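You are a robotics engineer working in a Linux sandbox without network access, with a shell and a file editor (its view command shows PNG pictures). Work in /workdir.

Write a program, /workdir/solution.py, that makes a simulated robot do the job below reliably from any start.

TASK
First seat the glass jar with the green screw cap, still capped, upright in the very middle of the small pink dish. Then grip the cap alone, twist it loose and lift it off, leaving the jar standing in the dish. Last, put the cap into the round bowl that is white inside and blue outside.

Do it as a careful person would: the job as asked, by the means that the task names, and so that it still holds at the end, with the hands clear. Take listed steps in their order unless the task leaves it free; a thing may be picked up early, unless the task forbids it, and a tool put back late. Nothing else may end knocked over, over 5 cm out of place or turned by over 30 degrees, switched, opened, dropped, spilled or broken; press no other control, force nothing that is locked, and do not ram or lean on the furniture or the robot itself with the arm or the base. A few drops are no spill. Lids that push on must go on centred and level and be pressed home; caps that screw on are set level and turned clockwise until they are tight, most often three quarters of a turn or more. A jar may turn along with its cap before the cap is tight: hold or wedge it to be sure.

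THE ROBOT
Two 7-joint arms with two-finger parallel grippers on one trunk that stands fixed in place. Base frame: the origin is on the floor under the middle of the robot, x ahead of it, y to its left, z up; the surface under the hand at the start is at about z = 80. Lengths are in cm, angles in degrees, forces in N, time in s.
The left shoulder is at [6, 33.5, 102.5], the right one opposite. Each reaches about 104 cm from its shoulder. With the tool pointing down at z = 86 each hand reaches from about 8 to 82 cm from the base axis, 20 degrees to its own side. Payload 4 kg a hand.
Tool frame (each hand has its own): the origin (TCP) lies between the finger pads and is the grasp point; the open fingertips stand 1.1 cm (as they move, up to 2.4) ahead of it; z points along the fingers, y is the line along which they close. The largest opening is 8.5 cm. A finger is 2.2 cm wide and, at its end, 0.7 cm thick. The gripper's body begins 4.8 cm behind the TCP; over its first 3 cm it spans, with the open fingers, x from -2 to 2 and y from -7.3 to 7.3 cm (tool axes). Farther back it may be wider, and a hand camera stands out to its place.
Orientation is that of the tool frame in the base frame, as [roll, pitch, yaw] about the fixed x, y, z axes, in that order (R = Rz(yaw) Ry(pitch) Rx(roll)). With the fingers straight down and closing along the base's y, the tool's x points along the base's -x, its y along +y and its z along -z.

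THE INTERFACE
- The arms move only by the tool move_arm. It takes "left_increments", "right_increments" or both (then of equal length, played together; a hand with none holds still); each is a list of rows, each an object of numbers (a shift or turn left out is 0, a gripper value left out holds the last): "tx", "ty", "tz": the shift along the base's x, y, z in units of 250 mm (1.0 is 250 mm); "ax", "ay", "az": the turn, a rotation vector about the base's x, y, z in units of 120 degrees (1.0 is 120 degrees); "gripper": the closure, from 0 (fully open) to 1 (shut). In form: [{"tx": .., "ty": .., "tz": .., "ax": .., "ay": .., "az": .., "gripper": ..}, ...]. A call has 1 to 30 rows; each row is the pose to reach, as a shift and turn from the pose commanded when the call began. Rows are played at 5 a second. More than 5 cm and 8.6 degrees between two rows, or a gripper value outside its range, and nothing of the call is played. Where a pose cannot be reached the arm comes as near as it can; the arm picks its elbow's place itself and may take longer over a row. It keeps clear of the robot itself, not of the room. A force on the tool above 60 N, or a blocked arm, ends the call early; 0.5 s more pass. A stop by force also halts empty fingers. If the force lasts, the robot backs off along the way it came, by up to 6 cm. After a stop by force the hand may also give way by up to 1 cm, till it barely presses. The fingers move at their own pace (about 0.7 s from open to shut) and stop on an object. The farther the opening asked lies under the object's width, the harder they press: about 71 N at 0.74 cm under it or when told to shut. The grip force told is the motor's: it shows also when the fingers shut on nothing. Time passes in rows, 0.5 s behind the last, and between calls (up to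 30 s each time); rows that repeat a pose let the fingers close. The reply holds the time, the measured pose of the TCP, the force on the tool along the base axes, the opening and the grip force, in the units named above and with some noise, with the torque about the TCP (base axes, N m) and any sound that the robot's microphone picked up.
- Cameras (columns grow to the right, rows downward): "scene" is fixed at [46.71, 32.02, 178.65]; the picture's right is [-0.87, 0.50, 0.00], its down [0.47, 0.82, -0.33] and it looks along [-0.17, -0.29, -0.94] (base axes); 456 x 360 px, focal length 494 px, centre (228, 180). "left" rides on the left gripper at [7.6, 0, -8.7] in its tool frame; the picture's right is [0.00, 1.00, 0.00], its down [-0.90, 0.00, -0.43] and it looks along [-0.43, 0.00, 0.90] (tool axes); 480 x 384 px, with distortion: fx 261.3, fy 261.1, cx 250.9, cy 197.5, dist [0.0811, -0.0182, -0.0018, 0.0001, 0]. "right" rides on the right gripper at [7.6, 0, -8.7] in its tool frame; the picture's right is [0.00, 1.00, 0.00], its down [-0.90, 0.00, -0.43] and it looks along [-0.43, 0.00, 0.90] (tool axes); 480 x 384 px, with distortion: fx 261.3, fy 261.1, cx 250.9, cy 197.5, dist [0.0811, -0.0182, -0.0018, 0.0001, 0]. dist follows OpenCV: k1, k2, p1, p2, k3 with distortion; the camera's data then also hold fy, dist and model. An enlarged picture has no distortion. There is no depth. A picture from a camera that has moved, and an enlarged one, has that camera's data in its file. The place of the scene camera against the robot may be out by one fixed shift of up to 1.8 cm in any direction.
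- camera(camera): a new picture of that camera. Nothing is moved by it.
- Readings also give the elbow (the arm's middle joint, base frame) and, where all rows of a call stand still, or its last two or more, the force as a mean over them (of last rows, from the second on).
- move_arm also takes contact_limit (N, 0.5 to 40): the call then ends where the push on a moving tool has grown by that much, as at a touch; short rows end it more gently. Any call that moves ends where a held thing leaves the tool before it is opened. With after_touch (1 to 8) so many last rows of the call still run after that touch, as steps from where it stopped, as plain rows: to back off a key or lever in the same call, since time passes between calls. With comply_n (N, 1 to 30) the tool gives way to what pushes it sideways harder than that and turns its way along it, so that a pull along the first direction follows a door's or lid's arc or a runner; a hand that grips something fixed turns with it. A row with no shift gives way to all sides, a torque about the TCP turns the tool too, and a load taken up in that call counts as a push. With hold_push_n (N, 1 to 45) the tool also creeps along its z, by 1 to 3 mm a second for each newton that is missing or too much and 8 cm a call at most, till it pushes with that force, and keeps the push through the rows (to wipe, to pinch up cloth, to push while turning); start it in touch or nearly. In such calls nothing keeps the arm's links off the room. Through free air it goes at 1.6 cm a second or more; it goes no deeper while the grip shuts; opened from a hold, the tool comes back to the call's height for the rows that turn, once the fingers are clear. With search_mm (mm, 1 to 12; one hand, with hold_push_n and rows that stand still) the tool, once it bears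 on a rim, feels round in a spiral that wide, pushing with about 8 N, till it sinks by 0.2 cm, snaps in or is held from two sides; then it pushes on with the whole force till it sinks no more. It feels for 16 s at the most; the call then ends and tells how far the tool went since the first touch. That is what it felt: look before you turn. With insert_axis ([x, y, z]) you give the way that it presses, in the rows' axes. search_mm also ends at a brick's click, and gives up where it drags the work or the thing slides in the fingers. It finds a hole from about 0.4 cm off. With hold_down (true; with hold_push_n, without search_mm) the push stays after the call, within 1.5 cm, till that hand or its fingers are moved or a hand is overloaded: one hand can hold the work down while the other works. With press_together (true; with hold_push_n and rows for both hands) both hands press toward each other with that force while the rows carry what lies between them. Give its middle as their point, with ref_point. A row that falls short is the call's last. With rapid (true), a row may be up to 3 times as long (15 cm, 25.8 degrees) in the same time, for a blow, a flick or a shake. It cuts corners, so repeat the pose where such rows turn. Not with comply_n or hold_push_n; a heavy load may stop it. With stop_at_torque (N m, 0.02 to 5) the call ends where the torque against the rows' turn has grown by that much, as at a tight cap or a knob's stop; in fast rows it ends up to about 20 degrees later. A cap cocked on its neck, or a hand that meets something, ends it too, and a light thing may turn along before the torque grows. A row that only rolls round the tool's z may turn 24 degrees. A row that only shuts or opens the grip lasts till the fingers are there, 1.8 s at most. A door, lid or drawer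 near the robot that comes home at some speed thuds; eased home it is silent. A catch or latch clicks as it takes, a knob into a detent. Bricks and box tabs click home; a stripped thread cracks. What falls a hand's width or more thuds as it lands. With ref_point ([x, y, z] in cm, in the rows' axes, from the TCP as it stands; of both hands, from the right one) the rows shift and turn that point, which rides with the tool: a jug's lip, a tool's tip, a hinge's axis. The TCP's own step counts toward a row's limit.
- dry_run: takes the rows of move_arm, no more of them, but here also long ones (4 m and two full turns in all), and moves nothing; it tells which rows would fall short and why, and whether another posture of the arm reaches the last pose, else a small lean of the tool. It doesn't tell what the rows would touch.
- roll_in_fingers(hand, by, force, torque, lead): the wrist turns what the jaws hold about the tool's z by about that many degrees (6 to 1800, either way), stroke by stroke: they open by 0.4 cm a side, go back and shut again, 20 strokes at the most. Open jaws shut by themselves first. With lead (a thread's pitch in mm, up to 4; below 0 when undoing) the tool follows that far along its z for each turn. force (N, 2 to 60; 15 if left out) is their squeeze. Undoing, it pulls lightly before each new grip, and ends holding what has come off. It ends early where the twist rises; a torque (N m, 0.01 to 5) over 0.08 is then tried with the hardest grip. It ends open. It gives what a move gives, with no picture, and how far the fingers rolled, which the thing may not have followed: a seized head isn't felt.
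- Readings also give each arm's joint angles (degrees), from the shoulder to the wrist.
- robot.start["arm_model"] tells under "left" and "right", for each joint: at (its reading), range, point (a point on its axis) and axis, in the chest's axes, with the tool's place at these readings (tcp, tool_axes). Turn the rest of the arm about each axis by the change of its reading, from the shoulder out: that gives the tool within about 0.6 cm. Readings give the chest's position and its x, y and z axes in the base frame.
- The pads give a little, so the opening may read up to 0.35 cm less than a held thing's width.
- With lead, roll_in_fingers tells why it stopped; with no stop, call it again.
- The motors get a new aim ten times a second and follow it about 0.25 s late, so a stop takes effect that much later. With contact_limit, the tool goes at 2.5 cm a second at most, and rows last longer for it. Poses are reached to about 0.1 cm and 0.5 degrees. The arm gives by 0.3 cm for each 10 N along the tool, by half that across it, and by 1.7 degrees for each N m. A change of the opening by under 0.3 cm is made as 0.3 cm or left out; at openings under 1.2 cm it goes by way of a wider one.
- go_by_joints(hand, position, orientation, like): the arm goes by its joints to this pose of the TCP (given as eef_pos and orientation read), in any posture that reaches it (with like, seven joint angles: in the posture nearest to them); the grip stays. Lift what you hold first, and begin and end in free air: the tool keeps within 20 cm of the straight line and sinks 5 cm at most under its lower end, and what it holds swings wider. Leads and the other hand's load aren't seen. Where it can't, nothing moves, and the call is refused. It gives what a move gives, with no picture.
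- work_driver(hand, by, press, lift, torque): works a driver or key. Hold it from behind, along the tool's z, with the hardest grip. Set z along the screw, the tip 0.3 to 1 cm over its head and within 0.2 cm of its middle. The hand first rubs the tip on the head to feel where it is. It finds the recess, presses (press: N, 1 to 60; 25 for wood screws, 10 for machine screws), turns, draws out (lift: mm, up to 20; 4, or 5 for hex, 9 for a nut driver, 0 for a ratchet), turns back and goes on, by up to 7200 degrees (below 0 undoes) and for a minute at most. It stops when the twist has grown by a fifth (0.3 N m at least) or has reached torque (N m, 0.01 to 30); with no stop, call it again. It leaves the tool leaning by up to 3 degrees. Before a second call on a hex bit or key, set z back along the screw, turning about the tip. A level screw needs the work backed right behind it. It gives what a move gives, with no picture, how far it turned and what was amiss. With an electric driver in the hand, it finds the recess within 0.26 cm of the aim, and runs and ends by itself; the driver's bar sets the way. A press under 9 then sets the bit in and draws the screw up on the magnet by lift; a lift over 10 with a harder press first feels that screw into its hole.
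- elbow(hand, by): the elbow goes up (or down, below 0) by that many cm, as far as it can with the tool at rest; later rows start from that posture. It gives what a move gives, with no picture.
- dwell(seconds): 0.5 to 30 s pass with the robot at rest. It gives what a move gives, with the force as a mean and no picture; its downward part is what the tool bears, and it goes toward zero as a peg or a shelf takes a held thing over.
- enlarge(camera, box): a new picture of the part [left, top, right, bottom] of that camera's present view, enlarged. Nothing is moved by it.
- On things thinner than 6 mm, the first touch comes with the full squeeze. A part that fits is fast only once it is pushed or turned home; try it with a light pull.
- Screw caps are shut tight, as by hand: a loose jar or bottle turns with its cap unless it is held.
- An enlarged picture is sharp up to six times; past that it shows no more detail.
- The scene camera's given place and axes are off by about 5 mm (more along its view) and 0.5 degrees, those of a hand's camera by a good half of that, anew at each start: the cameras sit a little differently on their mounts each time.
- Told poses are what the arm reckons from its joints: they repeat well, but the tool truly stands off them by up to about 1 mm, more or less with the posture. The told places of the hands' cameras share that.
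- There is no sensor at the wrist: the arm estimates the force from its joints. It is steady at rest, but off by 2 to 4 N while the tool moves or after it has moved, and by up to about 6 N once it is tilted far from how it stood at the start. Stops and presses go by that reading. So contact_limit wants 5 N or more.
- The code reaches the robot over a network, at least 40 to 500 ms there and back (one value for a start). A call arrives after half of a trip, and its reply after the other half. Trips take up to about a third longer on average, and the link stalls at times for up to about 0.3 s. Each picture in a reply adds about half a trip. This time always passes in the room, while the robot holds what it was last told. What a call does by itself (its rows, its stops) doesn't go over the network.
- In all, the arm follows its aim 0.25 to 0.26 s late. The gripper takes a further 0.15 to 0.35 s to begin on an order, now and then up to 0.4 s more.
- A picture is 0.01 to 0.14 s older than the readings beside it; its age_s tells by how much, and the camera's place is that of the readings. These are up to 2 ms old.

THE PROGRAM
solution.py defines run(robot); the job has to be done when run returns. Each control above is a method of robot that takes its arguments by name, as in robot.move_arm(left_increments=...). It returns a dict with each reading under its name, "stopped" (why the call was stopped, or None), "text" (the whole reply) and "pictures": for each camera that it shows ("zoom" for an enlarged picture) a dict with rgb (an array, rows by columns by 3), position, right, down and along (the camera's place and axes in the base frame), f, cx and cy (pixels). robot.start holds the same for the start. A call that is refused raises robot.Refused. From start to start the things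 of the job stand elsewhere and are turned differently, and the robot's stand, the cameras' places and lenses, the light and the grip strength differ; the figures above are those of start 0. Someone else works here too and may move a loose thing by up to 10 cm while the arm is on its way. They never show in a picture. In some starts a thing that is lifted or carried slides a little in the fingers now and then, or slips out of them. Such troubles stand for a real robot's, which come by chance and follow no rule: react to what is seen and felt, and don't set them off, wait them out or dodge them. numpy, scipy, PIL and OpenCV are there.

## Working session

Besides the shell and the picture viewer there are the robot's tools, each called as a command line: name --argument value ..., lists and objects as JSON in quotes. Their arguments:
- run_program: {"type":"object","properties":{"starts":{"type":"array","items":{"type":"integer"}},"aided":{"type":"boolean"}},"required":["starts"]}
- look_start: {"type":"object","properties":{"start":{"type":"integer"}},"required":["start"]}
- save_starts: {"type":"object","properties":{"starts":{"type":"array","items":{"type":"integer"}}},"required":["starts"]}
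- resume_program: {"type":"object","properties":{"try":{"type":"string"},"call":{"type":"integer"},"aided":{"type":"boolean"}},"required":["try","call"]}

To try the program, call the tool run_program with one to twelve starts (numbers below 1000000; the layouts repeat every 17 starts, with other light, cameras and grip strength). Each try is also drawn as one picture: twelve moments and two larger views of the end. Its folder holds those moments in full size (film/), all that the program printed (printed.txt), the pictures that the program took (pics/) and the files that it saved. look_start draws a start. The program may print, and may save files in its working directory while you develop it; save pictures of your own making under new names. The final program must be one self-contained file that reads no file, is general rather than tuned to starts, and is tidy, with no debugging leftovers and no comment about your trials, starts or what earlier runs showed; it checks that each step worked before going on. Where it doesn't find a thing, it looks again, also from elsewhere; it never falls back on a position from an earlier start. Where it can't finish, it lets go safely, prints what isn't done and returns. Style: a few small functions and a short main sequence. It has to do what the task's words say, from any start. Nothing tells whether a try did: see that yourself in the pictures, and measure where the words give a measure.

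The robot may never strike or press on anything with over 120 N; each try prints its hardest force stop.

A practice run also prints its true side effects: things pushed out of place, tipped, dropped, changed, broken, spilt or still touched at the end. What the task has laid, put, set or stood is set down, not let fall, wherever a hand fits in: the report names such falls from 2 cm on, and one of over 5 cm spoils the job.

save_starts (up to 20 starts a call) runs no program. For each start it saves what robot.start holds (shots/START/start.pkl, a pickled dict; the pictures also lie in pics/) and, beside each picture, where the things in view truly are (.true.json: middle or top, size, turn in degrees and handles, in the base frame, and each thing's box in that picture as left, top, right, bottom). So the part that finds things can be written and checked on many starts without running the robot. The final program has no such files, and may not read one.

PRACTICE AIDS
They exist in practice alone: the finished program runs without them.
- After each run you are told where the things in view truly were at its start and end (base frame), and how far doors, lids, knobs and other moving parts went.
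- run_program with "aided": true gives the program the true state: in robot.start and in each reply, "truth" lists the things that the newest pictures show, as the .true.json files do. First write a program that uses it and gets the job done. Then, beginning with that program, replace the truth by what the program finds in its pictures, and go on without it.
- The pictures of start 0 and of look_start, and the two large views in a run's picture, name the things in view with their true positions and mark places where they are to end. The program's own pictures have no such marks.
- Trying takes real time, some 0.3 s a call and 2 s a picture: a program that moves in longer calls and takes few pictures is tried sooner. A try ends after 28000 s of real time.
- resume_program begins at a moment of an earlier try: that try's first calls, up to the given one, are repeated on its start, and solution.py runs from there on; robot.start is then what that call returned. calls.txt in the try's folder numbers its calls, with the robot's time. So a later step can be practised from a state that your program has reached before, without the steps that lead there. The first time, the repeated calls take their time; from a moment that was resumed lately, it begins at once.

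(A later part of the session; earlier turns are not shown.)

run_program --starts '[3011,3012,3013,3014,3015,3016,3017,3018,3019,3020]'

```text
start 3011: the program ran to its end; ended at 244 s after 116 calls; force stops 0; side effects: none; picture: runs/051_start3011/film.png
truly, at the start (base frame, cm): mint jar middle [39.6, 5.2, 85.4], turned 11.0 degrees; jewellery dish top [44.1, 21.9, 80.3], turned -17.0 degrees; lid middle [39.6, 5.2, 90.4], turned 11.0 degrees; cereal bowl top [60.6, -12.2, 80.8], turned 107.0 degrees; arcade game left button middle [43.5, -32.0, 88.2], slid to -0.0 (shut 0.0, open 0.3); arcade game right button middle [43.5, -36.5, 88.2], slid to -0.0 (shut 0.0, open 0.3); cereal bowl middle [60.6, -12.2, 83.4], turned 107.0 degrees; jewellery dish middle [44.1, 21.9, 80.9], turned -17.0 degrees; arcade game middle [52.5, -42.0, 101.3], turned -90.0 degrees; calculator minus key middle [42.3, 32.9, 82.4], slid to -0.0 (shut 0.0, open 0.2); calculator plus key middle [39.1, 32.9, 82.4], slid to -0.0 (shut 0.0, open 0.2); calculator times key middle [45.5, 32.9, 82.4], slid to -0.0 (shut 0.0, open 0.2); calculator divide key middle [48.7, 32.9, 82.4], slid to -0.0 (shut 0.0, open 0.2); calculator three key middle [42.3, 36.3, 82.4], slid to -0.0 (shut 0.0, open 0.2); calculator equals key middle [39.1, 36.3, 82.4], slid to -0.0 (shut 0.0, open 0.2); arcade game start button middle [43.5, -44.0, 88.2], slid to -0.0 (shut 0.0, open 0.3)
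truly, at the end (base frame, cm): mint jar middle [44.3, 21.7, 85.8], turned 11.0 degrees; lid middle [60.9, -12.4, 81.5], turned -163.0 degrees; cereal bowl top [60.6, -12.2, 80.8], turned 107.0 degrees; arcade game right button middle [43.5, -36.5, 88.2], slid to -0.0 (shut 0.0, open 0.3); arcade game left button middle [43.5, -32.0, 88.2], slid to -0.0 (shut 0.0, open 0.3); arcade game start button middle [43.5, -44.0, 88.2], slid to -0.0 (shut 0.0, open 0.3); arcade game fire button middle [43.5, -51.5, 88.2], slid to -0.0 (shut 0.0, open 0.3); arcade game middle [52.5, -42.0, 101.3], turned -90.0 degrees; calculator clear key middle [39.1, 43.1, 82.4], slid to -0.0 (shut 0.0, open 0.2); calculator zero key middle [39.1, 39.7, 82.4], slid to -0.0 (shut 0.0, open 0.2); arcade game switch middle [37.0, -52.0, 83.7], turned to -0.0 degrees (shut 0.0, open 50.0); calculator equals key middle [39.1, 36.3, 82.4], slid to -0.0 (shut 0.0, open 0.2); calculator plus key middle [39.1, 32.9, 82.4], slid to -0.0 (shut 0.0, open 0.2); calculator one key middle [42.3, 43.1, 82.4], slid to -0.0 (shut 0.0, open 0.2); calculator two key middle [42.3, 39.7, 82.4], slid to -0.0 (shut 0.0, open 0.2); calculator three key middle [42.3, 36.3, 82.4], slid to -0.0 (shut 0.0, open 0.2)
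truly, parts that move: arcade game left button slides from 0 (shut) to 3 (open) mm: -0 at the start, -0 to -0 on the way, -0 at the end; arcade game right button slides from 0 (shut) to 3 (open) mm: -0 at the start, -0 to -0 on the way, -0 at the end; calculator minus key slides from 0 (shut) to 2 (open) mm: -0 at the start, -0 to -0 on the way, -0 at the end; calculator plus key slides from 0 (shut) to 2 (open) mm: -0 at the start, -0 to -0 on the way, -0 at the end; calculator times key slides from 0 (shut) to 2 (open) mm: -0 at the start, -0 to -0 on the way, -0 at the end; calculator divide key slides from 0 (shut) to 2 (open) mm: -0 at the start, -0 to -0 on the way, -0 at the end; calculator three key slides from 0 (shut) to 2 (open) mm: -0 at the start, -0 to -0 on the way, -0 at the end; calculator equals key slides from 0 (shut) to 2 (open) mm: -0 at the start, -0 to -0 on the way, -0 at the end
Done: the open jar stands in the dish and its cap lies in the bowl.

start 3012: the program ran to its end; ended at 235 s after 121 calls; force stops 0; side effects: none; picture: runs/051_start3012/film.png
truly, at the start (base frame, cm): mint jar middle [44.8, 13.7, 85.4], turned 43.0 degrees; jewellery dish top [26.2, 22.1, 80.3], turned -172.0 degrees; lid middle [44.8, 13.7, 90.4], turned 43.0 degrees; cereal bowl top [50.4, -10.0, 80.8], turned 180.0 degrees; calculator divide key middle [38.7, 32.9, 82.4], slid to -0.0 (shut 0.0, open 0.2); calculator nine key middle [38.7, 36.3, 82.4], slid to -0.0 (shut 0.0, open 0.2); cereal bowl middle [50.4, -10.0, 83.4], turned 180.0 degrees; calculator times key middle [35.5, 32.9, 82.4], slid to -0.0 (shut 0.0, open 0.2); calculator six key middle [35.5, 36.3, 82.4], slid to -0.0 (shut 0.0, open 0.2); calculator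 eight key middle [38.7, 39.7, 82.4], slid to -0.0 (shut 0.0, open 0.2); calculator minus key middle [32.3, 32.9, 82.4], slid to -0.0 (shut 0.0, open 0.2); calculator middle [37.0, 38.0, 81.1], turned -90.0 degrees; calculator five key middle [35.5, 39.7, 82.4], slid to -0.0 (shut 0.0, open 0.2); calculator three key middle [32.3, 36.3, 82.4], slid to -0.0 (shut 0.0, open 0.2); calculator seven key middle [38.7, 43.1, 82.4], slid to -0.0 (shut 0.0, open 0.2); calculator plus key middle [29.1, 32.9, 82.4], slid to -0.0 (shut 0.0, open 0.2)
truly, at the end (base frame, cm): mint jar middle [26.2, 22.1, 85.8], turned 50.0 degrees; lid middle [50.4, -10.0, 81.5], turned 27.0 degrees; cereal bowl top [50.4, -10.0, 80.8], turned -180.0 degrees; arcade game middle [42.5, -42.0, 101.3], turned -90.0 degrees; arcade game right button middle [33.5, -36.5, 88.2], slid to -0.0 (shut 0.0, open 0.3); arcade game left button middle [33.5, -32.0, 88.2], slid to -0.0 (shut 0.0, open 0.3); arcade game start button middle [33.5, -44.0, 88.2], slid to -0.0 (shut 0.0, open 0.3); arcade game fire button middle [33.5, -51.5, 88.2], slid to -0.0 (shut 0.0, open 0.3); calculator clear key middle [29.1, 43.1, 82.4], slid to -0.0 (shut 0.0, open 0.2); calculator zero key middle [29.1, 39.7, 82.4], slid to -0.0 (shut 0.0, open 0.2); calculator equals key middle [29.1, 36.3, 82.4], slid to -0.0 (shut 0.0, open 0.2); calculator one key middle [32.3, 43.1, 82.4], slid to -0.0 (shut 0.0, open 0.2); calculator two key middle [32.3, 39.7, 82.4], slid to -0.0 (shut 0.0, open 0.2); calculator three key middle [32.3, 36.3, 82.4], slid to -0.0 (shut 0.0, open 0.2); calculator plus key middle [29.1, 32.9, 82.4], slid to -0.0 (shut 0.0, open 0.2); arcade game switch middle [27.0, -52.0, 83.7], turned to -0.0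 degrees (shut 0.0, open 50.0)
truly, parts that move: calculator divide key slides from 0 (shut) to 2 (open) mm: -0 at the start, -0 to -0 on the way, -0 at the end; calculator nine key slides from 0 (shut) to 2 (open) mm: -0 at the start, -0 to -0 on the way, -0 at the end; calculator times key slides from 0 (shut) to 2 (open) mm: -0 at the start, -0 to -0 on the way, -0 at the end; calculator six key slides from 0 (shut) to 2 (open) mm: -0 at the start, -0 to -0 on the way, -0 at the end; calculator eight key slides from 0 (shut) to 2 (open) mm: -0 at the start, -0 to -0 on the way, -0 at the end; calculator minus key slides from 0 (shut) to 2 (open) mm: -0 at the start, -0 to -0 on the way, -0 at the end; calculator five key slides from 0 (shut) to 2 (open) mm: -0 at the start, -0 to -0 on the way, -0 at the end; calculator three key slides from 0 (shut) to 2 (open) mm: -0 at the start, -0 to -0 on the way, -0 at the end
Done: the open jar stands in the dish and its cap lies in the bowl.

start 3013: the program ran to its end; ended at 266 s after 118 calls; force stops 0; side effects: none; picture: runs/051_start3013/film.png
truly, at the start (base frame, cm): mint jar middle [43.8, -2.3, 85.4], turned 92.0 degrees; jewellery dish top [48.9, 14.4, 80.3], turned 105.0 degrees; lid middle [43.8, -2.3, 90.4], turned 92.0 degrees; cereal bowl top [36.7, -17.8, 80.8], turned -133.0 degrees; calculator divide key middle [43.7, 27.9, 82.4], slid to -0.0 (shut 0.0, open 0.2); calculator times key middle [40.5, 27.9, 82.4], slid to -0.0 (shut 0.0, open 0.2); calculator nine key middle [43.7, 31.3, 82.4], slid to -0.0 (shut 0.0, open 0.2); jewellery dish middle [48.9, 14.4, 80.9], turned 105.0 degrees; calculator six key middle [40.5, 31.3, 82.4], slid to -0.0 (shut 0.0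, open 0.2); calculator minus key middle [37.3, 27.9, 82.4], slid to -0.0 (shut 0.0, open 0.2); calculator eight key middle [43.7, 34.7, 82.4], slid to -0.0 (shut 0.0, open 0.2); calculator middle [42.0, 33.0, 81.1], turned -90.0 degrees; calculator three key middle [37.3, 31.3, 82.4], slid to -0.0 (shut 0.0, open 0.2); calculator five key middle [40.5, 34.7, 82.4], slid to -0.0 (shut 0.0, open 0.2); calculator plus key middle [34.1, 27.9, 82.4], slid to -0.0 (shut 0.0, open 0.2); calculator seven key middle [43.7, 38.1, 82.4], slid to -0.0 (shut 0.0, open 0.2)
truly, at the end (base frame, cm): mint jar middle [49.0, 14.4, 85.8], turned -169.0 degrees; lid middle [37.0, -17.9, 81.5], turned 26.0 degrees; cereal bowl top [36.7, -17.8, 80.8], turned -133.0 degrees; arcade game left button middle [38.5, -37.0, 88.2], slid to -0.0 (shut 0.0, open 0.3); arcade game right button middle [38.5, -41.5, 88.2], slid to -0.0 (shut 0.0, open 0.3); arcade game start button middle [38.5, -49.0, 88.2], slid to -0.0 (shut 0.0, open 0.3); arcade game middle [47.5, -47.0, 101.3], turned -90.0 degrees; calculator clear key middle [34.1, 38.1, 82.4], slid to -0.0 (shut 0.0, open 0.2); calculator zero key middle [34.1, 34.7, 82.4], slid to -0.0 (shut 0.0, open 0.2); calculator one key middle [37.3, 38.1, 82.4], slid to -0.0 (shut 0.0, open 0.2); calculator equals key middle [34.1, 31.3, 82.4], slid to -0.0 (shut 0.0, open 0.2); calculator two key middle [37.3, 34.7, 82.4], slid to -0.0 (shut 0.0, open 0.2); calculator four key middle [40.5, 38.1, 82.4], slid to -0.0 (shut 0.0, open 0.2); calculator three key middle [37.3, 31.3, 82.4], slid to -0.0 (shut 0.0, open 0.2); calculator plus key middle [34.1, 27.9, 82.4], slid to -0.0 (shut 0.0, open 0.2); calculator five key middle [40.5, 34.7, 82.4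], slid to -0.0 (shut 0.0, open 0.2)
truly, parts that move: calculator divide key slides from 0 (shut) to 2 (open) mm: -0 at the start, -0 to -0 on the way, -0 at the end; calculator times key slides from 0 (shut) to 2 (open) mm: -0 at the start, -0 to -0 on the way, -0 at the end; calculator nine key slides from 0 (shut) to 2 (open) mm: -0 at the start, -0 to -0 on the way, -0 at the end; calculator six key slides from 0 (shut) to 2 (open) mm: -0 at the start, -0 to -0 on the way, -0 at the end; calculator minus key slides from 0 (shut) to 2 (open) mm: -0 at the start, -0 to -0 on the way, -0 at the end; calculator eight key slides from 0 (shut) to 2 (open) mm: -0 at the start, -0 to -0 on the way, -0 at the end; calculator three key slides from 0 (shut) to 2 (open) mm: -0 at the start, -0 to -0 on the way, -0 at the end; calculator five key slides from 0 (shut) to 2 (open) mm: -0 at the start, -0 to -0 on the way, -0 at the end
Done: the open jar stands in the dish and its cap lies in the bowl.

start 3014: the program ran to its end; ended at 288 s after 120 calls; force stops 0; side effects: none; picture: runs/051_start3014/film.png
truly, at the start (base frame, cm): mint jar middle [47.9, 7.2, 85.4], turned 65.0 degrees; jewellery dish top [53.6, 19.2, 80.3], turned 86.0 degrees; lid middle [47.9, 7.2, 90.4], turned 65.0 degrees; cereal bowl top [36.7, -7.9, 80.8], turned 8.0 degrees; calculator divide key middle [43.7, 37.9, 82.4], slid to -0.0 (shut 0.0, open 0.2); calculator times key middle [40.5, 37.9, 82.4], slid to -0.0 (shut 0.0, open 0.2); jewellery dish middle [53.6, 19.2, 80.9], turned 86.0 degrees; arcade game left button middle [38.5, -27.0, 88.2], slid to -0.0 (shut 0.0, open 0.3); arcade game middle [47.5, -37.0, 101.3], turned -90.0 degrees; calculator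 minus key middle [37.3, 37.9, 82.4], slid to -0.0 (shut 0.0, open 0.2); calculator nine key middle [43.7, 41.3, 82.4], slid to -0.0 (shut 0.0, open 0.2); calculator six key middle [40.5, 41.3, 82.4], slid to -0.0 (shut 0.0, open 0.2); calculator plus key middle [34.1, 37.9, 82.4], slid to -0.0 (shut 0.0, open 0.2); calculator three key middle [37.3, 41.3, 82.4], slid to -0.0 (shut 0.0, open 0.2); cereal bowl middle [36.7, -7.9, 83.4], turned 8.0 degrees; arcade game right button middle [38.5, -31.5, 88.2], slid to -0.0 (shut 0.0, open 0.3)
truly, at the end (base frame, cm): mint jar middle [52.7, 18.5, 85.8], turned 148.0 degrees; lid middle [36.8, -7.9, 81.5], turned -20.0 degrees; cereal bowl top [36.7, -7.8, 80.8], turned 8.0 degrees; arcade game start button middle [38.5, -39.0, 88.2], slid to -0.0 (shut 0.0, open 0.3); arcade game right button middle [38.5, -31.5, 88.2], slid to -0.0 (shut 0.0, open 0.3); arcade game middle [47.5, -37.0, 101.3], turned -90.0 degrees; arcade game fire button middle [38.5, -46.5, 88.2], slid to -0.0 (shut 0.0, open 0.3); arcade game left button middle [38.5, -27.0, 88.2], slid to -0.0 (shut 0.0, open 0.3); arcade game switch middle [32.0, -47.0, 83.7], turned to -0.0 degrees (shut 0.0, open 50.0); calculator equals key middle [34.1, 41.3, 82.4], slid to -0.0 (shut 0.0, open 0.2); calculator zero key middle [34.1, 44.7, 82.4], slid to -0.0 (shut 0.0, open 0.2); calculator plus key middle [34.1, 37.9, 82.4], slid to -0.0 (shut 0.0, open 0.2); calculator clear key middle [34.1, 48.1, 82.4], slid to -0.0 (shut 0.0, open 0.2); calculator three key middle [37.3, 41.3, 82.4], slid to -0.0 (shut 0.0, open 0.2); calculator two key middle [37.3, 44.7, 82.4], slid to -0.0 (shut 0.0, open 0.2); calculator minus key middle [37.3, 37.9, 82.4], slid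 to -0.0 (shut 0.0, open 0.2)
truly, parts that move: calculator divide key slides from 0 (shut) to 2 (open) mm: -0 at the start, -0 to -0 on the way, -0 at the end; calculator times key slides from 0 (shut) to 2 (open) mm: -0 at the start, -0 to -0 on the way, -0 at the end; arcade game left button slides from 0 (shut) to 3 (open) mm: -0 at the start, -0 to -0 on the way, -0 at the end; calculator minus key slides from 0 (shut) to 2 (open) mm: -0 at the start, -0 to -0 on the way, -0 at the end; calculator nine key slides from 0 (shut) to 2 (open) mm: -0 at the start, -0 to -0 on the way, -0 at the end; calculator six key slides from 0 (shut) to 2 (open) mm: -0 at the start, -0 to -0 on the way, -0 at the end; calculator plus key slides from 0 (shut) to 2 (open) mm: -0 at the start, -0 to -0 on the way, -0 at the end; calculator three key slides from 0 (shut) to 2 (open) mm: -0 at the start, -0 to -0 on the way, -0 at the end
Done: the open jar stands in the dish and its cap lies in the bowl.

start 3015: the program ran to its end; ended at 239 s after 120 calls; force stops 0; side effects: none; picture: runs/051_start3015/film.png
truly, at the start (base frame, cm): mint jar middle [35.8, 6.8, 85.4], turned 29.0 degrees; jewellery dish top [64.7, 27.0, 80.3], turned -143.0 degrees; lid middle [35.8, 6.8, 90.4], turned 29.0 degrees; cereal bowl top [53.3, -8.2, 80.8], turned 54.0 degrees; calculator times key middle [45.5, 37.9, 82.4], slid to -0.0 (shut 0.0, open 0.2); calculator divide key middle [48.7, 37.9, 82.4], slid to -0.0 (shut 0.0, open 0.2); calculator minus key middle [42.3, 37.9, 82.4], slid to -0.0 (shut 0.0, open 0.2); calculator plus key middle [39.1, 37.9, 82.4], slid to -0.0 (shut 0.0, open 0.2); calculator six key middle [45.5, 41.3, 82.4], slid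 to -0.0 (shut 0.0, open 0.2); calculator nine key middle [48.7, 41.3, 82.4], slid to -0.0 (shut 0.0, open 0.2); calculator three key middle [42.3, 41.3, 82.4], slid to -0.0 (shut 0.0, open 0.2); calculator equals key middle [39.1, 41.3, 82.4], slid to -0.0 (shut 0.0, open 0.2); cereal bowl middle [53.3, -8.2, 83.4], turned 54.0 degrees; calculator middle [47.0, 43.0, 81.1], turned -90.0 degrees; calculator five key middle [45.5, 44.7, 82.4], slid to -0.0 (shut 0.0, open 0.2); calculator eight key middle [48.7, 44.7, 82.4], slid to -0.0 (shut 0.0, open 0.2)
truly, at the end (base frame, cm): mint jar middle [64.8, 26.9, 85.8], turned 63.0 degrees; lid middle [53.5, -8.2, 81.5], turned -112.0 degrees; cereal bowl top [53.3, -8.2, 80.8], turned 54.0 degrees; arcade game start button middle [43.5, -39.0, 88.2], slid to -0.0 (shut 0.0, open 0.3); arcade game right button middle [43.5, -31.5, 88.2], slid to -0.0 (shut 0.0, open 0.3); arcade game fire button middle [43.5, -46.5, 88.2], slid to -0.0 (shut 0.0, open 0.3); arcade game left button middle [43.5, -27.0, 88.2], slid to -0.0 (shut 0.0, open 0.3); arcade game switch middle [37.0, -47.0, 83.7], turned to -0.0 degrees (shut 0.0, open 50.0); arcade game middle [52.5, -37.0, 101.3], turned -90.0 degrees; calculator equals key middle [39.1, 41.3, 82.4], slid to -0.0 (shut 0.0, open 0.2); calculator zero key middle [39.1, 44.7, 82.4], slid to -0.0 (shut 0.0, open 0.2); calculator plus key middle [39.1, 37.9, 82.4], slid to -0.0 (shut 0.0, open 0.2); calculator clear key middle [39.1, 48.1, 82.4], slid to -0.0 (shut 0.0, open 0.2); calculator three key middle [42.3, 41.3, 82.4], slid to -0.0 (shut 0.0, open 0.2); calculator two key middle [42.3, 44.7, 82.4], slid to -0.0 (shut 0.0, open 0.2); calculator minus key middle [42.3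, 37.9, 82.4], slid to -0.0 (shut 0.0, open 0.2)
truly, parts that move: calculator times key slides from 0 (shut) to 2 (open) mm: -0 at the start, -0 to -0 on the way, -0 at the end; calculator divide key slides from 0 (shut) to 2 (open) mm: -0 at the start, -0 to -0 on the way, -0 at the end; calculator minus key slides from 0 (shut) to 2 (open) mm: -0 at the start, -0 to -0 on the way, -0 at the end; calculator plus key slides from 0 (shut) to 2 (open) mm: -0 at the start, -0 to -0 on the way, -0 at the end; calculator six key slides from 0 (shut) to 2 (open) mm: -0 at the start, -0 to -0 on the way, -0 at the end; calculator nine key slides from 0 (shut) to 2 (open) mm: -0 at the start, -0 to -0 on the way, -0 at the end; calculator three key slides from 0 (shut) to 2 (open) mm: -0 at the start, -0 to -0 on the way, -0 at the end; calculator equals key slides from 0 (shut) to 2 (open) mm: -0 at the start, -0 to -0 on the way, -0 at the end
Done: the open jar stands in the dish and its cap lies in the bowl.

start 3016: the program ran to its end; ended at 247 s after 120 calls; force stops 0; side effects: none; picture: runs/051_start3016/film.png
truly, at the start (base frame, cm): mint jar middle [25.7, -12.1, 85.4], turned 116.0 degrees; jewellery dish top [38.8, 16.9, 80.3], turned -47.0 degrees; lid middle [25.7, -12.1, 90.4], turned 116.0 degrees; cereal bowl top [45.6, -11.0, 80.8], turned -117.0 degrees; arcade game left button middle [33.5, -32.0, 88.2], slid to -0.0 (shut 0.0, open 0.3); arcade game middle [42.5, -42.0, 101.3], turned -90.0 degrees; arcade game right button middle [33.5, -36.5, 88.2], slid to -0.0 (shut 0.0, open 0.3); arcade game start button middle [33.5, -44.0, 88.2], slid to -0.0 (shut 0.0, open 0.3); jewellery dish middle [38.8, 16.9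, 80.9], turned -47.0 degrees; cereal bowl middle [45.6, -11.0, 83.4], turned -117.0 degrees; arcade game fire button middle [33.5, -51.5, 88.2], slid to -0.0 (shut 0.0, open 0.3); calculator times key middle [35.5, 32.9, 82.4], slid to -0.0 (shut 0.0, open 0.2); calculator divide key middle [38.7, 32.9, 82.4], slid to -0.0 (shut 0.0, open 0.2); calculator minus key middle [32.3, 32.9, 82.4], slid to -0.0 (shut 0.0, open 0.2); calculator plus key middle [29.1, 32.9, 82.4], slid to -0.0 (shut 0.0, open 0.2); calculator six key middle [35.5, 36.3, 82.4], slid to -0.0 (shut 0.0, open 0.2)
truly, at the end (base frame, cm): mint jar middle [38.9, 16.7, 85.8], turned -144.0 degrees; lid middle [45.9, -11.2, 81.5], turned 167.0 degrees; cereal bowl top [45.6, -11.0, 80.8], turned -117.0 degrees; arcade game middle [42.5, -42.0, 101.3], turned -90.0 degrees; arcade game right button middle [33.5, -36.5, 88.2], slid to -0.0 (shut 0.0, open 0.3); arcade game left button middle [33.5, -32.0, 88.2], slid to -0.0 (shut 0.0, open 0.3); arcade game start button middle [33.5, -44.0, 88.2], slid to -0.0 (shut 0.0, open 0.3); arcade game fire button middle [33.5, -51.5, 88.2], slid to -0.0 (shut 0.0, open 0.3); calculator clear key middle [29.1, 43.1, 82.4], slid to -0.0 (shut 0.0, open 0.2); calculator zero key middle [29.1, 39.7, 82.4], slid to -0.0 (shut 0.0, open 0.2); calculator equals key middle [29.1, 36.3, 82.4], slid to -0.0 (shut 0.0, open 0.2); calculator one key middle [32.3, 43.1, 82.4], slid to -0.0 (shut 0.0, open 0.2); calculator two key middle [32.3, 39.7, 82.4], slid to -0.0 (shut 0.0, open 0.2); calculator three key middle [32.3, 36.3, 82.4], slid to -0.0 (shut 0.0, open 0.2); calculator plus key middle [29.1, 32.9, 82.4], slid to -0.0 (shut 0.0, open 0.2); arcade game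 switch middle [27.0, -52.0, 83.7], turned to -0.0 degrees (shut 0.0, open 50.0)
truly, parts that move: arcade game left button slides from 0 (shut) to 3 (open) mm: -0 at the start, -0 to -0 on the way, -0 at the end; arcade game right button slides from 0 (shut) to 3 (open) mm: -0 at the start, -0 to -0 on the way, -0 at the end; arcade game start button slides from 0 (shut) to 3 (open) mm: -0 at the start, -0 to -0 on the way, -0 at the end; arcade game fire button slides from 0 (shut) to 3 (open) mm: -0 at the start, -0 to -0 on the way, -0 at the end; calculator times key slides from 0 (shut) to 2 (open) mm: -0 at the start, -0 to -0 on the way, -0 at the end; calculator divide key slides from 0 (shut) to 2 (open) mm: -0 at the start, -0 to -0 on the way, -0 at the end; calculator minus key slides from 0 (shut) to 2 (open) mm: -0 at the start, -0 to -0 on the way, -0 at the end; calculator plus key slides from 0 (shut) to 2 (open) mm: -0 at the start, -0 to -0 on the way, -0 at the end
Done: the open jar stands in the dish and its cap lies in the bowl.

start 3017: the program ran to its end; ended at 261 s after 122 calls; force stops 0; side effects: none; picture: runs/051_start3017/film.png
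truly, at the start (base frame, cm): mint jar middle [25.5, -3.8, 85.4], turned -98.0 degrees; jewellery dish top [39.2, 14.8, 80.3], turned 30.0 degrees; lid middle [25.5, -3.8, 90.4], turned -98.0 degrees; cereal bowl top [48.9, -14.2, 80.8], turned -20.0 degrees; arcade game left button middle [33.5, -32.0, 88.2], slid to -0.0 (shut 0.0, open 0.3); arcade game right button middle [33.5, -36.5, 88.2], slid to -0.0 (shut 0.0, open 0.3); cereal bowl middle [48.9, -14.2, 83.4], turned -20.0 degrees; arcade game middle [42.5, -42.0, 101.3], turned -90.0 degrees; jewellery dish middle [39.2, 14.8, 80.9], turned 30.0 degrees; calculator divide key middle [38.7, 32.9, 82.4], slid to -0.0 (shut 0.0, open 0.2); calculator times key middle [35.5, 32.9, 82.4], slid to -0.0 (shut 0.0, open 0.2); calculator minus key middle [32.3, 32.9, 82.4], slid to -0.0 (shut 0.0, open 0.2); calculator nine key middle [38.7, 36.3, 82.4], slid to -0.0 (shut 0.0, open 0.2); calculator six key middle [35.5, 36.3, 82.4], slid to -0.0 (shut 0.0, open 0.2); calculator plus key middle [29.1, 32.9, 82.4], slid to -0.0 (shut 0.0, open 0.2); calculator three key middle [32.3, 36.3, 82.4], slid to -0.0 (shut 0.0, open 0.2)
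truly, at the end (base frame, cm): mint jar middle [39.2, 14.7, 85.8], turned -66.0 degrees; lid middle [49.2, -14.3, 81.5], turned -116.0 degrees; cereal bowl top [48.9, -14.2, 80.8], turned -20.0 degrees; arcade game middle [42.5, -42.0, 101.3], turned -90.0 degrees; arcade game right button middle [33.5, -36.5, 88.2], slid to -0.0 (shut 0.0, open 0.3); arcade game left button middle [33.5, -32.0, 88.2], slid to -0.0 (shut 0.0, open 0.3); arcade game start button middle [33.5, -44.0, 88.2], slid to -0.0 (shut 0.0, open 0.3); arcade game fire button middle [33.5, -51.5, 88.2], slid to -0.0 (shut 0.0, open 0.3); calculator clear key middle [29.1, 43.1, 82.4], slid to -0.0 (shut 0.0, open 0.2); calculator zero key middle [29.1, 39.7, 82.4], slid to -0.0 (shut 0.0, open 0.2); calculator equals key middle [29.1, 36.3, 82.4], slid to -0.0 (shut 0.0, open 0.2); calculator one key middle [32.3, 43.1, 82.4], slid to -0.0 (shut 0.0, open 0.2); calculator two key middle [32.3, 39.7, 82.4], slid to -0.0 (shut 0.0, open 0.2); calculator three key middle [32.3, 36.3, 82.4], slid to -0.0 (shut 0.0, open 0.2); calculator plus key middle [29.1, 32.9, 82.4], slid to -0.0 (shut 0.0, open 0.2); arcade game switch middle [27.0, -52.0, 83.7], turned to -0.0 degrees (shut 0.0, open 50.0)
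truly, parts that move: arcade game left button slides from 0 (shut) to 3 (open) mm: -0 at the start, -0 to -0 on the way, -0 at the end; arcade game right button slides from 0 (shut) to 3 (open) mm: -0 at the start, -0 to -0 on the way, -0 at the end; calculator divide key slides from 0 (shut) to 2 (open) mm: -0 at the start, -0 to -0 on the way, -0 at the end; calculator times key slides from 0 (shut) to 2 (open) mm: -0 at the start, -0 to -0 on the way, -0 at the end; calculator minus key slides from 0 (shut) to 2 (open) mm: -0 at the start, -0 to -0 on the way, -0 at the end; calculator nine key slides from 0 (shut) to 2 (open) mm: -0 at the start, -0 to -0 on the way, -0 at the end; calculator six key slides from 0 (shut) to 2 (open) mm: -0 at the start, -0 to -0 on the way, -0 at the end; calculator plus key slides from 0 (shut) to 2 (open) mm: -0 at the start, -0 to -0 on the way, -0 at the end
Done: the open jar stands in the dish and its cap lies in the bowl.

start 3018: the program ran to its end; ended at 247 s after 120 calls; force stops 0; side effects: none; picture: runs/051_start3018/film.png
truly, at the start (base frame, cm): mint jar middle [49.5, 2.2, 85.4], turned -27.0 degrees; jewellery dish top [54.1, 21.3, 80.3], turned -90.0 degrees; lid middle [49.5, 2.2, 90.4], turned -27.0 degrees; cereal bowl top [45.4, -15.4, 80.8], turned -173.0 degrees; cereal bowl middle [45.4, -15.4, 83.4], turned -173.0 degrees; arcade game left button middle [43.5, -32.0, 88.2], slid to -0.0 (shut 0.0, open 0.3); arcade game right button middle [43.5, -36.5, 88.2], slid to -0.0 (shut 0.0, open 0.3); calculator plus key middle [39.1, 32.9, 82.4], slid to -0.0 (shut 0.0, open 0.2); calculator minus key middle [42.3, 32.9, 82.4], slid to -0.0 (shut 0.0, open 0.2); calculator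 times key middle [45.5, 32.9, 82.4], slid to -0.0 (shut 0.0, open 0.2); arcade game middle [52.5, -42.0, 101.3], turned -90.0 degrees; calculator equals key middle [39.1, 36.3, 82.4], slid to -0.0 (shut 0.0, open 0.2); calculator three key middle [42.3, 36.3, 82.4], slid to -0.0 (shut 0.0, open 0.2); calculator divide key middle [48.7, 32.9, 82.4], slid to -0.0 (shut 0.0, open 0.2); calculator six key middle [45.5, 36.3, 82.4], slid to -0.0 (shut 0.0, open 0.2); calculator nine key middle [48.7, 36.3, 82.4], slid to -0.0 (shut 0.0, open 0.2)
truly, at the end (base frame, cm): mint jar middle [56.7, 21.3, 85.8], turned 64.0 degrees; lid middle [45.6, -15.6, 81.5], turned -108.0 degrees; cereal bowl top [45.4, -15.4, 80.8], turned -173.0 degrees; arcade game middle [52.5, -42.0, 101.3], turned -90.0 degrees; arcade game switch middle [37.0, -52.0, 83.7], turned to -0.0 degrees (shut 0.0, open 50.0); calculator equals key middle [39.1, 36.3, 82.4], slid to -0.0 (shut 0.0, open 0.2); calculator plus key middle [39.1, 32.9, 82.4], slid to -0.0 (shut 0.0, open 0.2); calculator one key middle [42.3, 43.1, 82.4], slid to -0.0 (shut 0.0, open 0.2); calculator two key middle [42.3, 39.7, 82.4], slid to -0.0 (shut 0.0, open 0.2); calculator three key middle [42.3, 36.3, 82.4], slid to -0.0 (shut 0.0, open 0.2); calculator minus key middle [42.3, 32.9, 82.4], slid to -0.0 (shut 0.0, open 0.2); calculator four key middle [45.5, 43.1, 82.4], slid to -0.0 (shut 0.0, open 0.2); calculator five key middle [45.5, 39.7, 82.4], slid to -0.0 (shut 0.0, open 0.2); calculator six key middle [45.5, 36.3, 82.4], slid to -0.0 (shut 0.0, open 0.2); calculator times key middle [45.5, 32.9, 82.4], slid to -0.0 (shut 0.0, open 0.2); calculator seven key middle [48.7, 43.1, 82.4], slid to -0.0 (shut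 0.0, open 0.2)
truly, parts that move: arcade game left button slides from 0 (shut) to 3 (open) mm: -0 at the start, -0 to -0 on the way, -0 at the end; arcade game right button slides from 0 (shut) to 3 (open) mm: -0 at the start, -0 to -0 on the way, -0 at the end; calculator plus key slides from 0 (shut) to 2 (open) mm: -0 at the start, -0 to -0 on the way, -0 at the end; calculator minus key slides from 0 (shut) to 2 (open) mm: -0 at the start, -0 to -0 on the way, -0 at the end; calculator times key slides from 0 (shut) to 2 (open) mm: -0 at the start, -0 to -0 on the way, -0 at the end; calculator equals key slides from 0 (shut) to 2 (open) mm: -0 at the start, -0 to -0 on the way, -0 at the end; calculator three key slides from 0 (shut) to 2 (open) mm: -0 at the start, -0 to -0 on the way, -0 at the end; calculator divide key slides from 0 (shut) to 2 (open) mm: -0 at the start, -0 to -0 on the way, -0 at the end
Done: the open jar stands in the dish and its cap lies in the bowl.

start 3019: the program ran to its end; ended at 244 s after 125 calls; force stops 0; side effects: none; picture: runs/051_start3019/film.png
truly, at the start (base frame, cm): mint jar middle [49.2, 0.2, 85.4], turned 129.0 degrees; jewellery dish top [32.8, 21.0, 80.3], turned -94.0 degrees; lid middle [49.2, 0.2, 90.4], turned 129.0 degrees; cereal bowl top [57.4, -15.3, 80.8], turned 9.0 degrees; arcade game left button middle [38.5, -32.0, 88.2], slid to -0.0 (shut 0.0, open 0.3); arcade game right button middle [38.5, -36.5, 88.2], slid to -0.0 (shut 0.0, open 0.3); calculator divide key middle [43.7, 32.9, 82.4], slid to -0.0 (shut 0.0, open 0.2); arcade game middle [47.5, -42.0, 101.3], turned -90.0 degrees; cereal bowl middle [57.4, -15.3, 83.4], turned 9.0 degrees; calculator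 times key middle [40.5, 32.9, 82.4], slid to -0.0 (shut 0.0, open 0.2); calculator nine key middle [43.7, 36.3, 82.4], slid to -0.0 (shut 0.0, open 0.2); calculator minus key middle [37.3, 32.9, 82.4], slid to -0.0 (shut 0.0, open 0.2); calculator six key middle [40.5, 36.3, 82.4], slid to -0.0 (shut 0.0, open 0.2); calculator eight key middle [43.7, 39.7, 82.4], slid to -0.0 (shut 0.0, open 0.2); calculator three key middle [37.3, 36.3, 82.4], slid to -0.0 (shut 0.0, open 0.2); calculator plus key middle [34.1, 32.9, 82.4], slid to -0.0 (shut 0.0, open 0.2)
truly, at the end (base frame, cm): mint jar middle [32.8, 21.1, 85.8], turned -145.0 degrees; lid middle [57.5, -15.4, 81.5], turned -178.0 degrees; cereal bowl top [57.4, -15.3, 80.8], turned 9.0 degrees; arcade game right button middle [38.5, -36.5, 88.2], slid to -0.0 (shut 0.0, open 0.3); arcade game left button middle [38.5, -32.0, 88.2], slid to -0.0 (shut 0.0, open 0.3); arcade game start button middle [38.5, -44.0, 88.2], slid to -0.0 (shut 0.0, open 0.3); arcade game middle [47.5, -42.0, 101.3], turned -90.0 degrees; arcade game fire button middle [38.5, -51.5, 88.2], slid to -0.0 (shut 0.0, open 0.3); calculator clear key middle [34.1, 43.1, 82.4], slid to -0.0 (shut 0.0, open 0.2); calculator zero key middle [34.1, 39.7, 82.4], slid to -0.0 (shut 0.0, open 0.2); calculator equals key middle [34.1, 36.3, 82.4], slid to -0.0 (shut 0.0, open 0.2); arcade game switch middle [32.0, -52.0, 83.7], turned to -0.0 degrees (shut 0.0, open 50.0); calculator one key middle [37.3, 43.1, 82.4], slid to -0.0 (shut 0.0, open 0.2); calculator two key middle [37.3, 39.7, 82.4], slid to -0.0 (shut 0.0, open 0.2); calculator plus key middle [34.1, 32.9, 82.4], slid to -0.0 (shut 0.0, open 0.2); calculator three key middle [37.3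, 36.3, 82.4], slid to -0.0 (shut 0.0, open 0.2)
truly, parts that move: arcade game left button slides from 0 (shut) to 3 (open) mm: -0 at the start, -0 to -0 on the way, -0 at the end; arcade game right button slides from 0 (shut) to 3 (open) mm: -0 at the start, -0 to -0 on the way, -0 at the end; calculator divide key slides from 0 (shut) to 2 (open) mm: -0 at the start, -0 to -0 on the way, -0 at the end; calculator times key slides from 0 (shut) to 2 (open) mm: -0 at the start, -0 to -0 on the way, -0 at the end; calculator nine key slides from 0 (shut) to 2 (open) mm: -0 at the start, -0 to -0 on the way, -0 at the end; calculator minus key slides from 0 (shut) to 2 (open) mm: -0 at the start, -0 to -0 on the way, -0 at the end; calculator six key slides from 0 (shut) to 2 (open) mm: -0 at the start, -0 to -0 on the way, -0 at the end; calculator eight key slides from 0 (shut) to 2 (open) mm: -0 at the start, -0 to -0 on the way, -0 at the end
Done: the open jar stands in the dish and its cap lies in the bowl.

start 3020: the program ran to its end; ended at 253 s after 116 calls; force stops 0; side effects: none; picture: runs/051_start3020/film.png
truly, at the start (base frame, cm): mint jar middle [53.2, 5.8, 85.4], turned 174.0 degrees; jewellery dish top [44.0, 19.6, 80.3], turned -10.0 degrees; lid middle [53.2, 5.8, 90.4], turned 174.0 degrees; cereal bowl top [34.4, 1.8, 80.8], turned 20.0 degrees; arcade game left button middle [38.5, -32.0, 88.2], slid to -0.0 (shut 0.0, open 0.3); cereal bowl middle [34.4, 1.8, 83.4], turned 20.0 degrees; arcade game right button middle [38.5, -36.5, 88.2], slid to -0.0 (shut 0.0, open 0.3); calculator divide key middle [43.7, 32.9, 82.4], slid to -0.0 (shut 0.0, open 0.2); calculator times key middle [40.5, 32.9,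 82.4], slid to -0.0 (shut 0.0, open 0.2); calculator nine key middle [43.7, 36.3, 82.4], slid to -0.0 (shut 0.0, open 0.2); calculator six key middle [40.5, 36.3, 82.4], slid to -0.0 (shut 0.0, open 0.2); arcade game middle [47.5, -42.0, 101.3], turned -90.0 degrees; calculator minus key middle [37.3, 32.9, 82.4], slid to -0.0 (shut 0.0, open 0.2); calculator eight key middle [43.7, 39.7, 82.4], slid to -0.0 (shut 0.0, open 0.2); calculator three key middle [37.3, 36.3, 82.4], slid to -0.0 (shut 0.0, open 0.2); calculator five key middle [40.5, 39.7, 82.4], slid to -0.0 (shut 0.0, open 0.2)
truly, at the end (base frame, cm): mint jar middle [44.1, 19.4, 85.8], turned 174.0 degrees; lid middle [34.5, 1.7, 81.5], turned 111.0 degrees; cereal bowl top [34.4, 1.7, 80.8], turned 20.0 degrees; arcade game right button middle [38.5, -36.5, 88.2], slid to -0.0 (shut 0.0, open 0.3); arcade game left button middle [38.5, -32.0, 88.2], slid to -0.0 (shut 0.0, open 0.3); arcade game start button middle [38.5, -44.0, 88.2], slid to -0.0 (shut 0.0, open 0.3); arcade game middle [47.5, -42.0, 101.3], turned -90.0 degrees; arcade game fire button middle [38.5, -51.5, 88.2], slid to -0.0 (shut 0.0, open 0.3); calculator clear key middle [34.1, 43.1, 82.4], slid to -0.0 (shut 0.0, open 0.2); calculator zero key middle [34.1, 39.7, 82.4], slid to -0.0 (shut 0.0, open 0.2); calculator equals key middle [34.1, 36.3, 82.4], slid to -0.0 (shut 0.0, open 0.2); arcade game switch middle [32.0, -52.0, 83.7], turned to -0.0 degrees (shut 0.0, open 50.0); calculator one key middle [37.3, 43.1, 82.4], slid to -0.0 (shut 0.0, open 0.2); calculator two key middle [37.3, 39.7, 82.4], slid to -0.0 (shut 0.0, open 0.2); calculator plus key middle [34.1, 32.9, 82.4], slid to -0.0 (shut 0.0, open 0.2); calculator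 three key middle [37.3, 36.3, 82.4], slid to -0.0 (shut 0.0, open 0.2)
truly, parts that move: arcade game left button slides from 0 (shut) to 3 (open) mm: -0 at the start, -0 to -0 on the way, -0 at the end; arcade game right button slides from 0 (shut) to 3 (open) mm: -0 at the start, -0 to -0 on the way, -0 at the end; calculator divide key slides from 0 (shut) to 2 (open) mm: -0 at the start, -0 to -0 on the way, -0 at the end; calculator times key slides from 0 (shut) to 2 (open) mm: -0 at the start, -0 to -0 on the way, -0 at the end; calculator nine key slides from 0 (shut) to 2 (open) mm: -0 at the start, -0 to -0 on the way, -0 at the end; calculator six key slides from 0 (shut) to 2 (open) mm: -0 at the start, -0 to -0 on the way, -0 at the end; calculator minus key slides from 0 (shut) to 2 (open) mm: -0 at the start, -0 to -0 on the way, -0 at the end; calculator eight key slides from 0 (shut) to 2 (open) mm: -0 at the start, -0 to -0 on the way, -0 at the end
Done: the open jar stands in the dish and its cap lies in the bowl.
```

```bash
cd /workdir && cmp solution.py dev/solution_051.py && echo same051; diff solution.py dev/main.py | head; wc -l solution.py; ls runs | tail -15; ls runs/051_start3014 runs/051_start3014/pics | head -80; cat runs/051_start3014/printed.txt; cat runs/051_start3018/printed.txt
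```

```text
same051
824 solution.py
046_start3010
047_start11
048_start3001
049_start3003
050_start3005
051_start3011
051_start3012
051_start3013
051_start3014
051_start3015
051_start3016
051_start3017
051_start3018
051_start3019
051_start3020
runs/051_start3014:
calls.txt
film
film.png
pics
printed.txt
solution.py

runs/051_start3014/pics:
000_left.json
000_left.png
000_right.json
000_right.png
000_scene.json
000_scene.png
017_left.json
017_left.png
020_left.json
020_left.png
023_left.json
023_left.png
025_left.json
025_left.png
028_left.json
028_left.png
030_left.json
030_left.png
032_left.json
032_left.png
034_left.json
034_left.png
035_left.json
035_left.png
038_left.json
038_left.png
040_left.json
040_left.png
044_left.json
044_left.png
048_left.json
048_left.png
056_left.json
056_left.png
062_left.json
062_left.png
065_left.json
065_left.png
076_right.json
076_right.png
079_right.json
079_right.png
086_left.json
086_left.png
135_left.json
135_left.png
142_left.json
142_left.png
143_left.json
143_left.png
145_left.json
145_left.png
Done: the open jar stands in the dish and its cap lies in the bowl.
Done: the open jar stands in the dish and its cap lies in the bowl.
```

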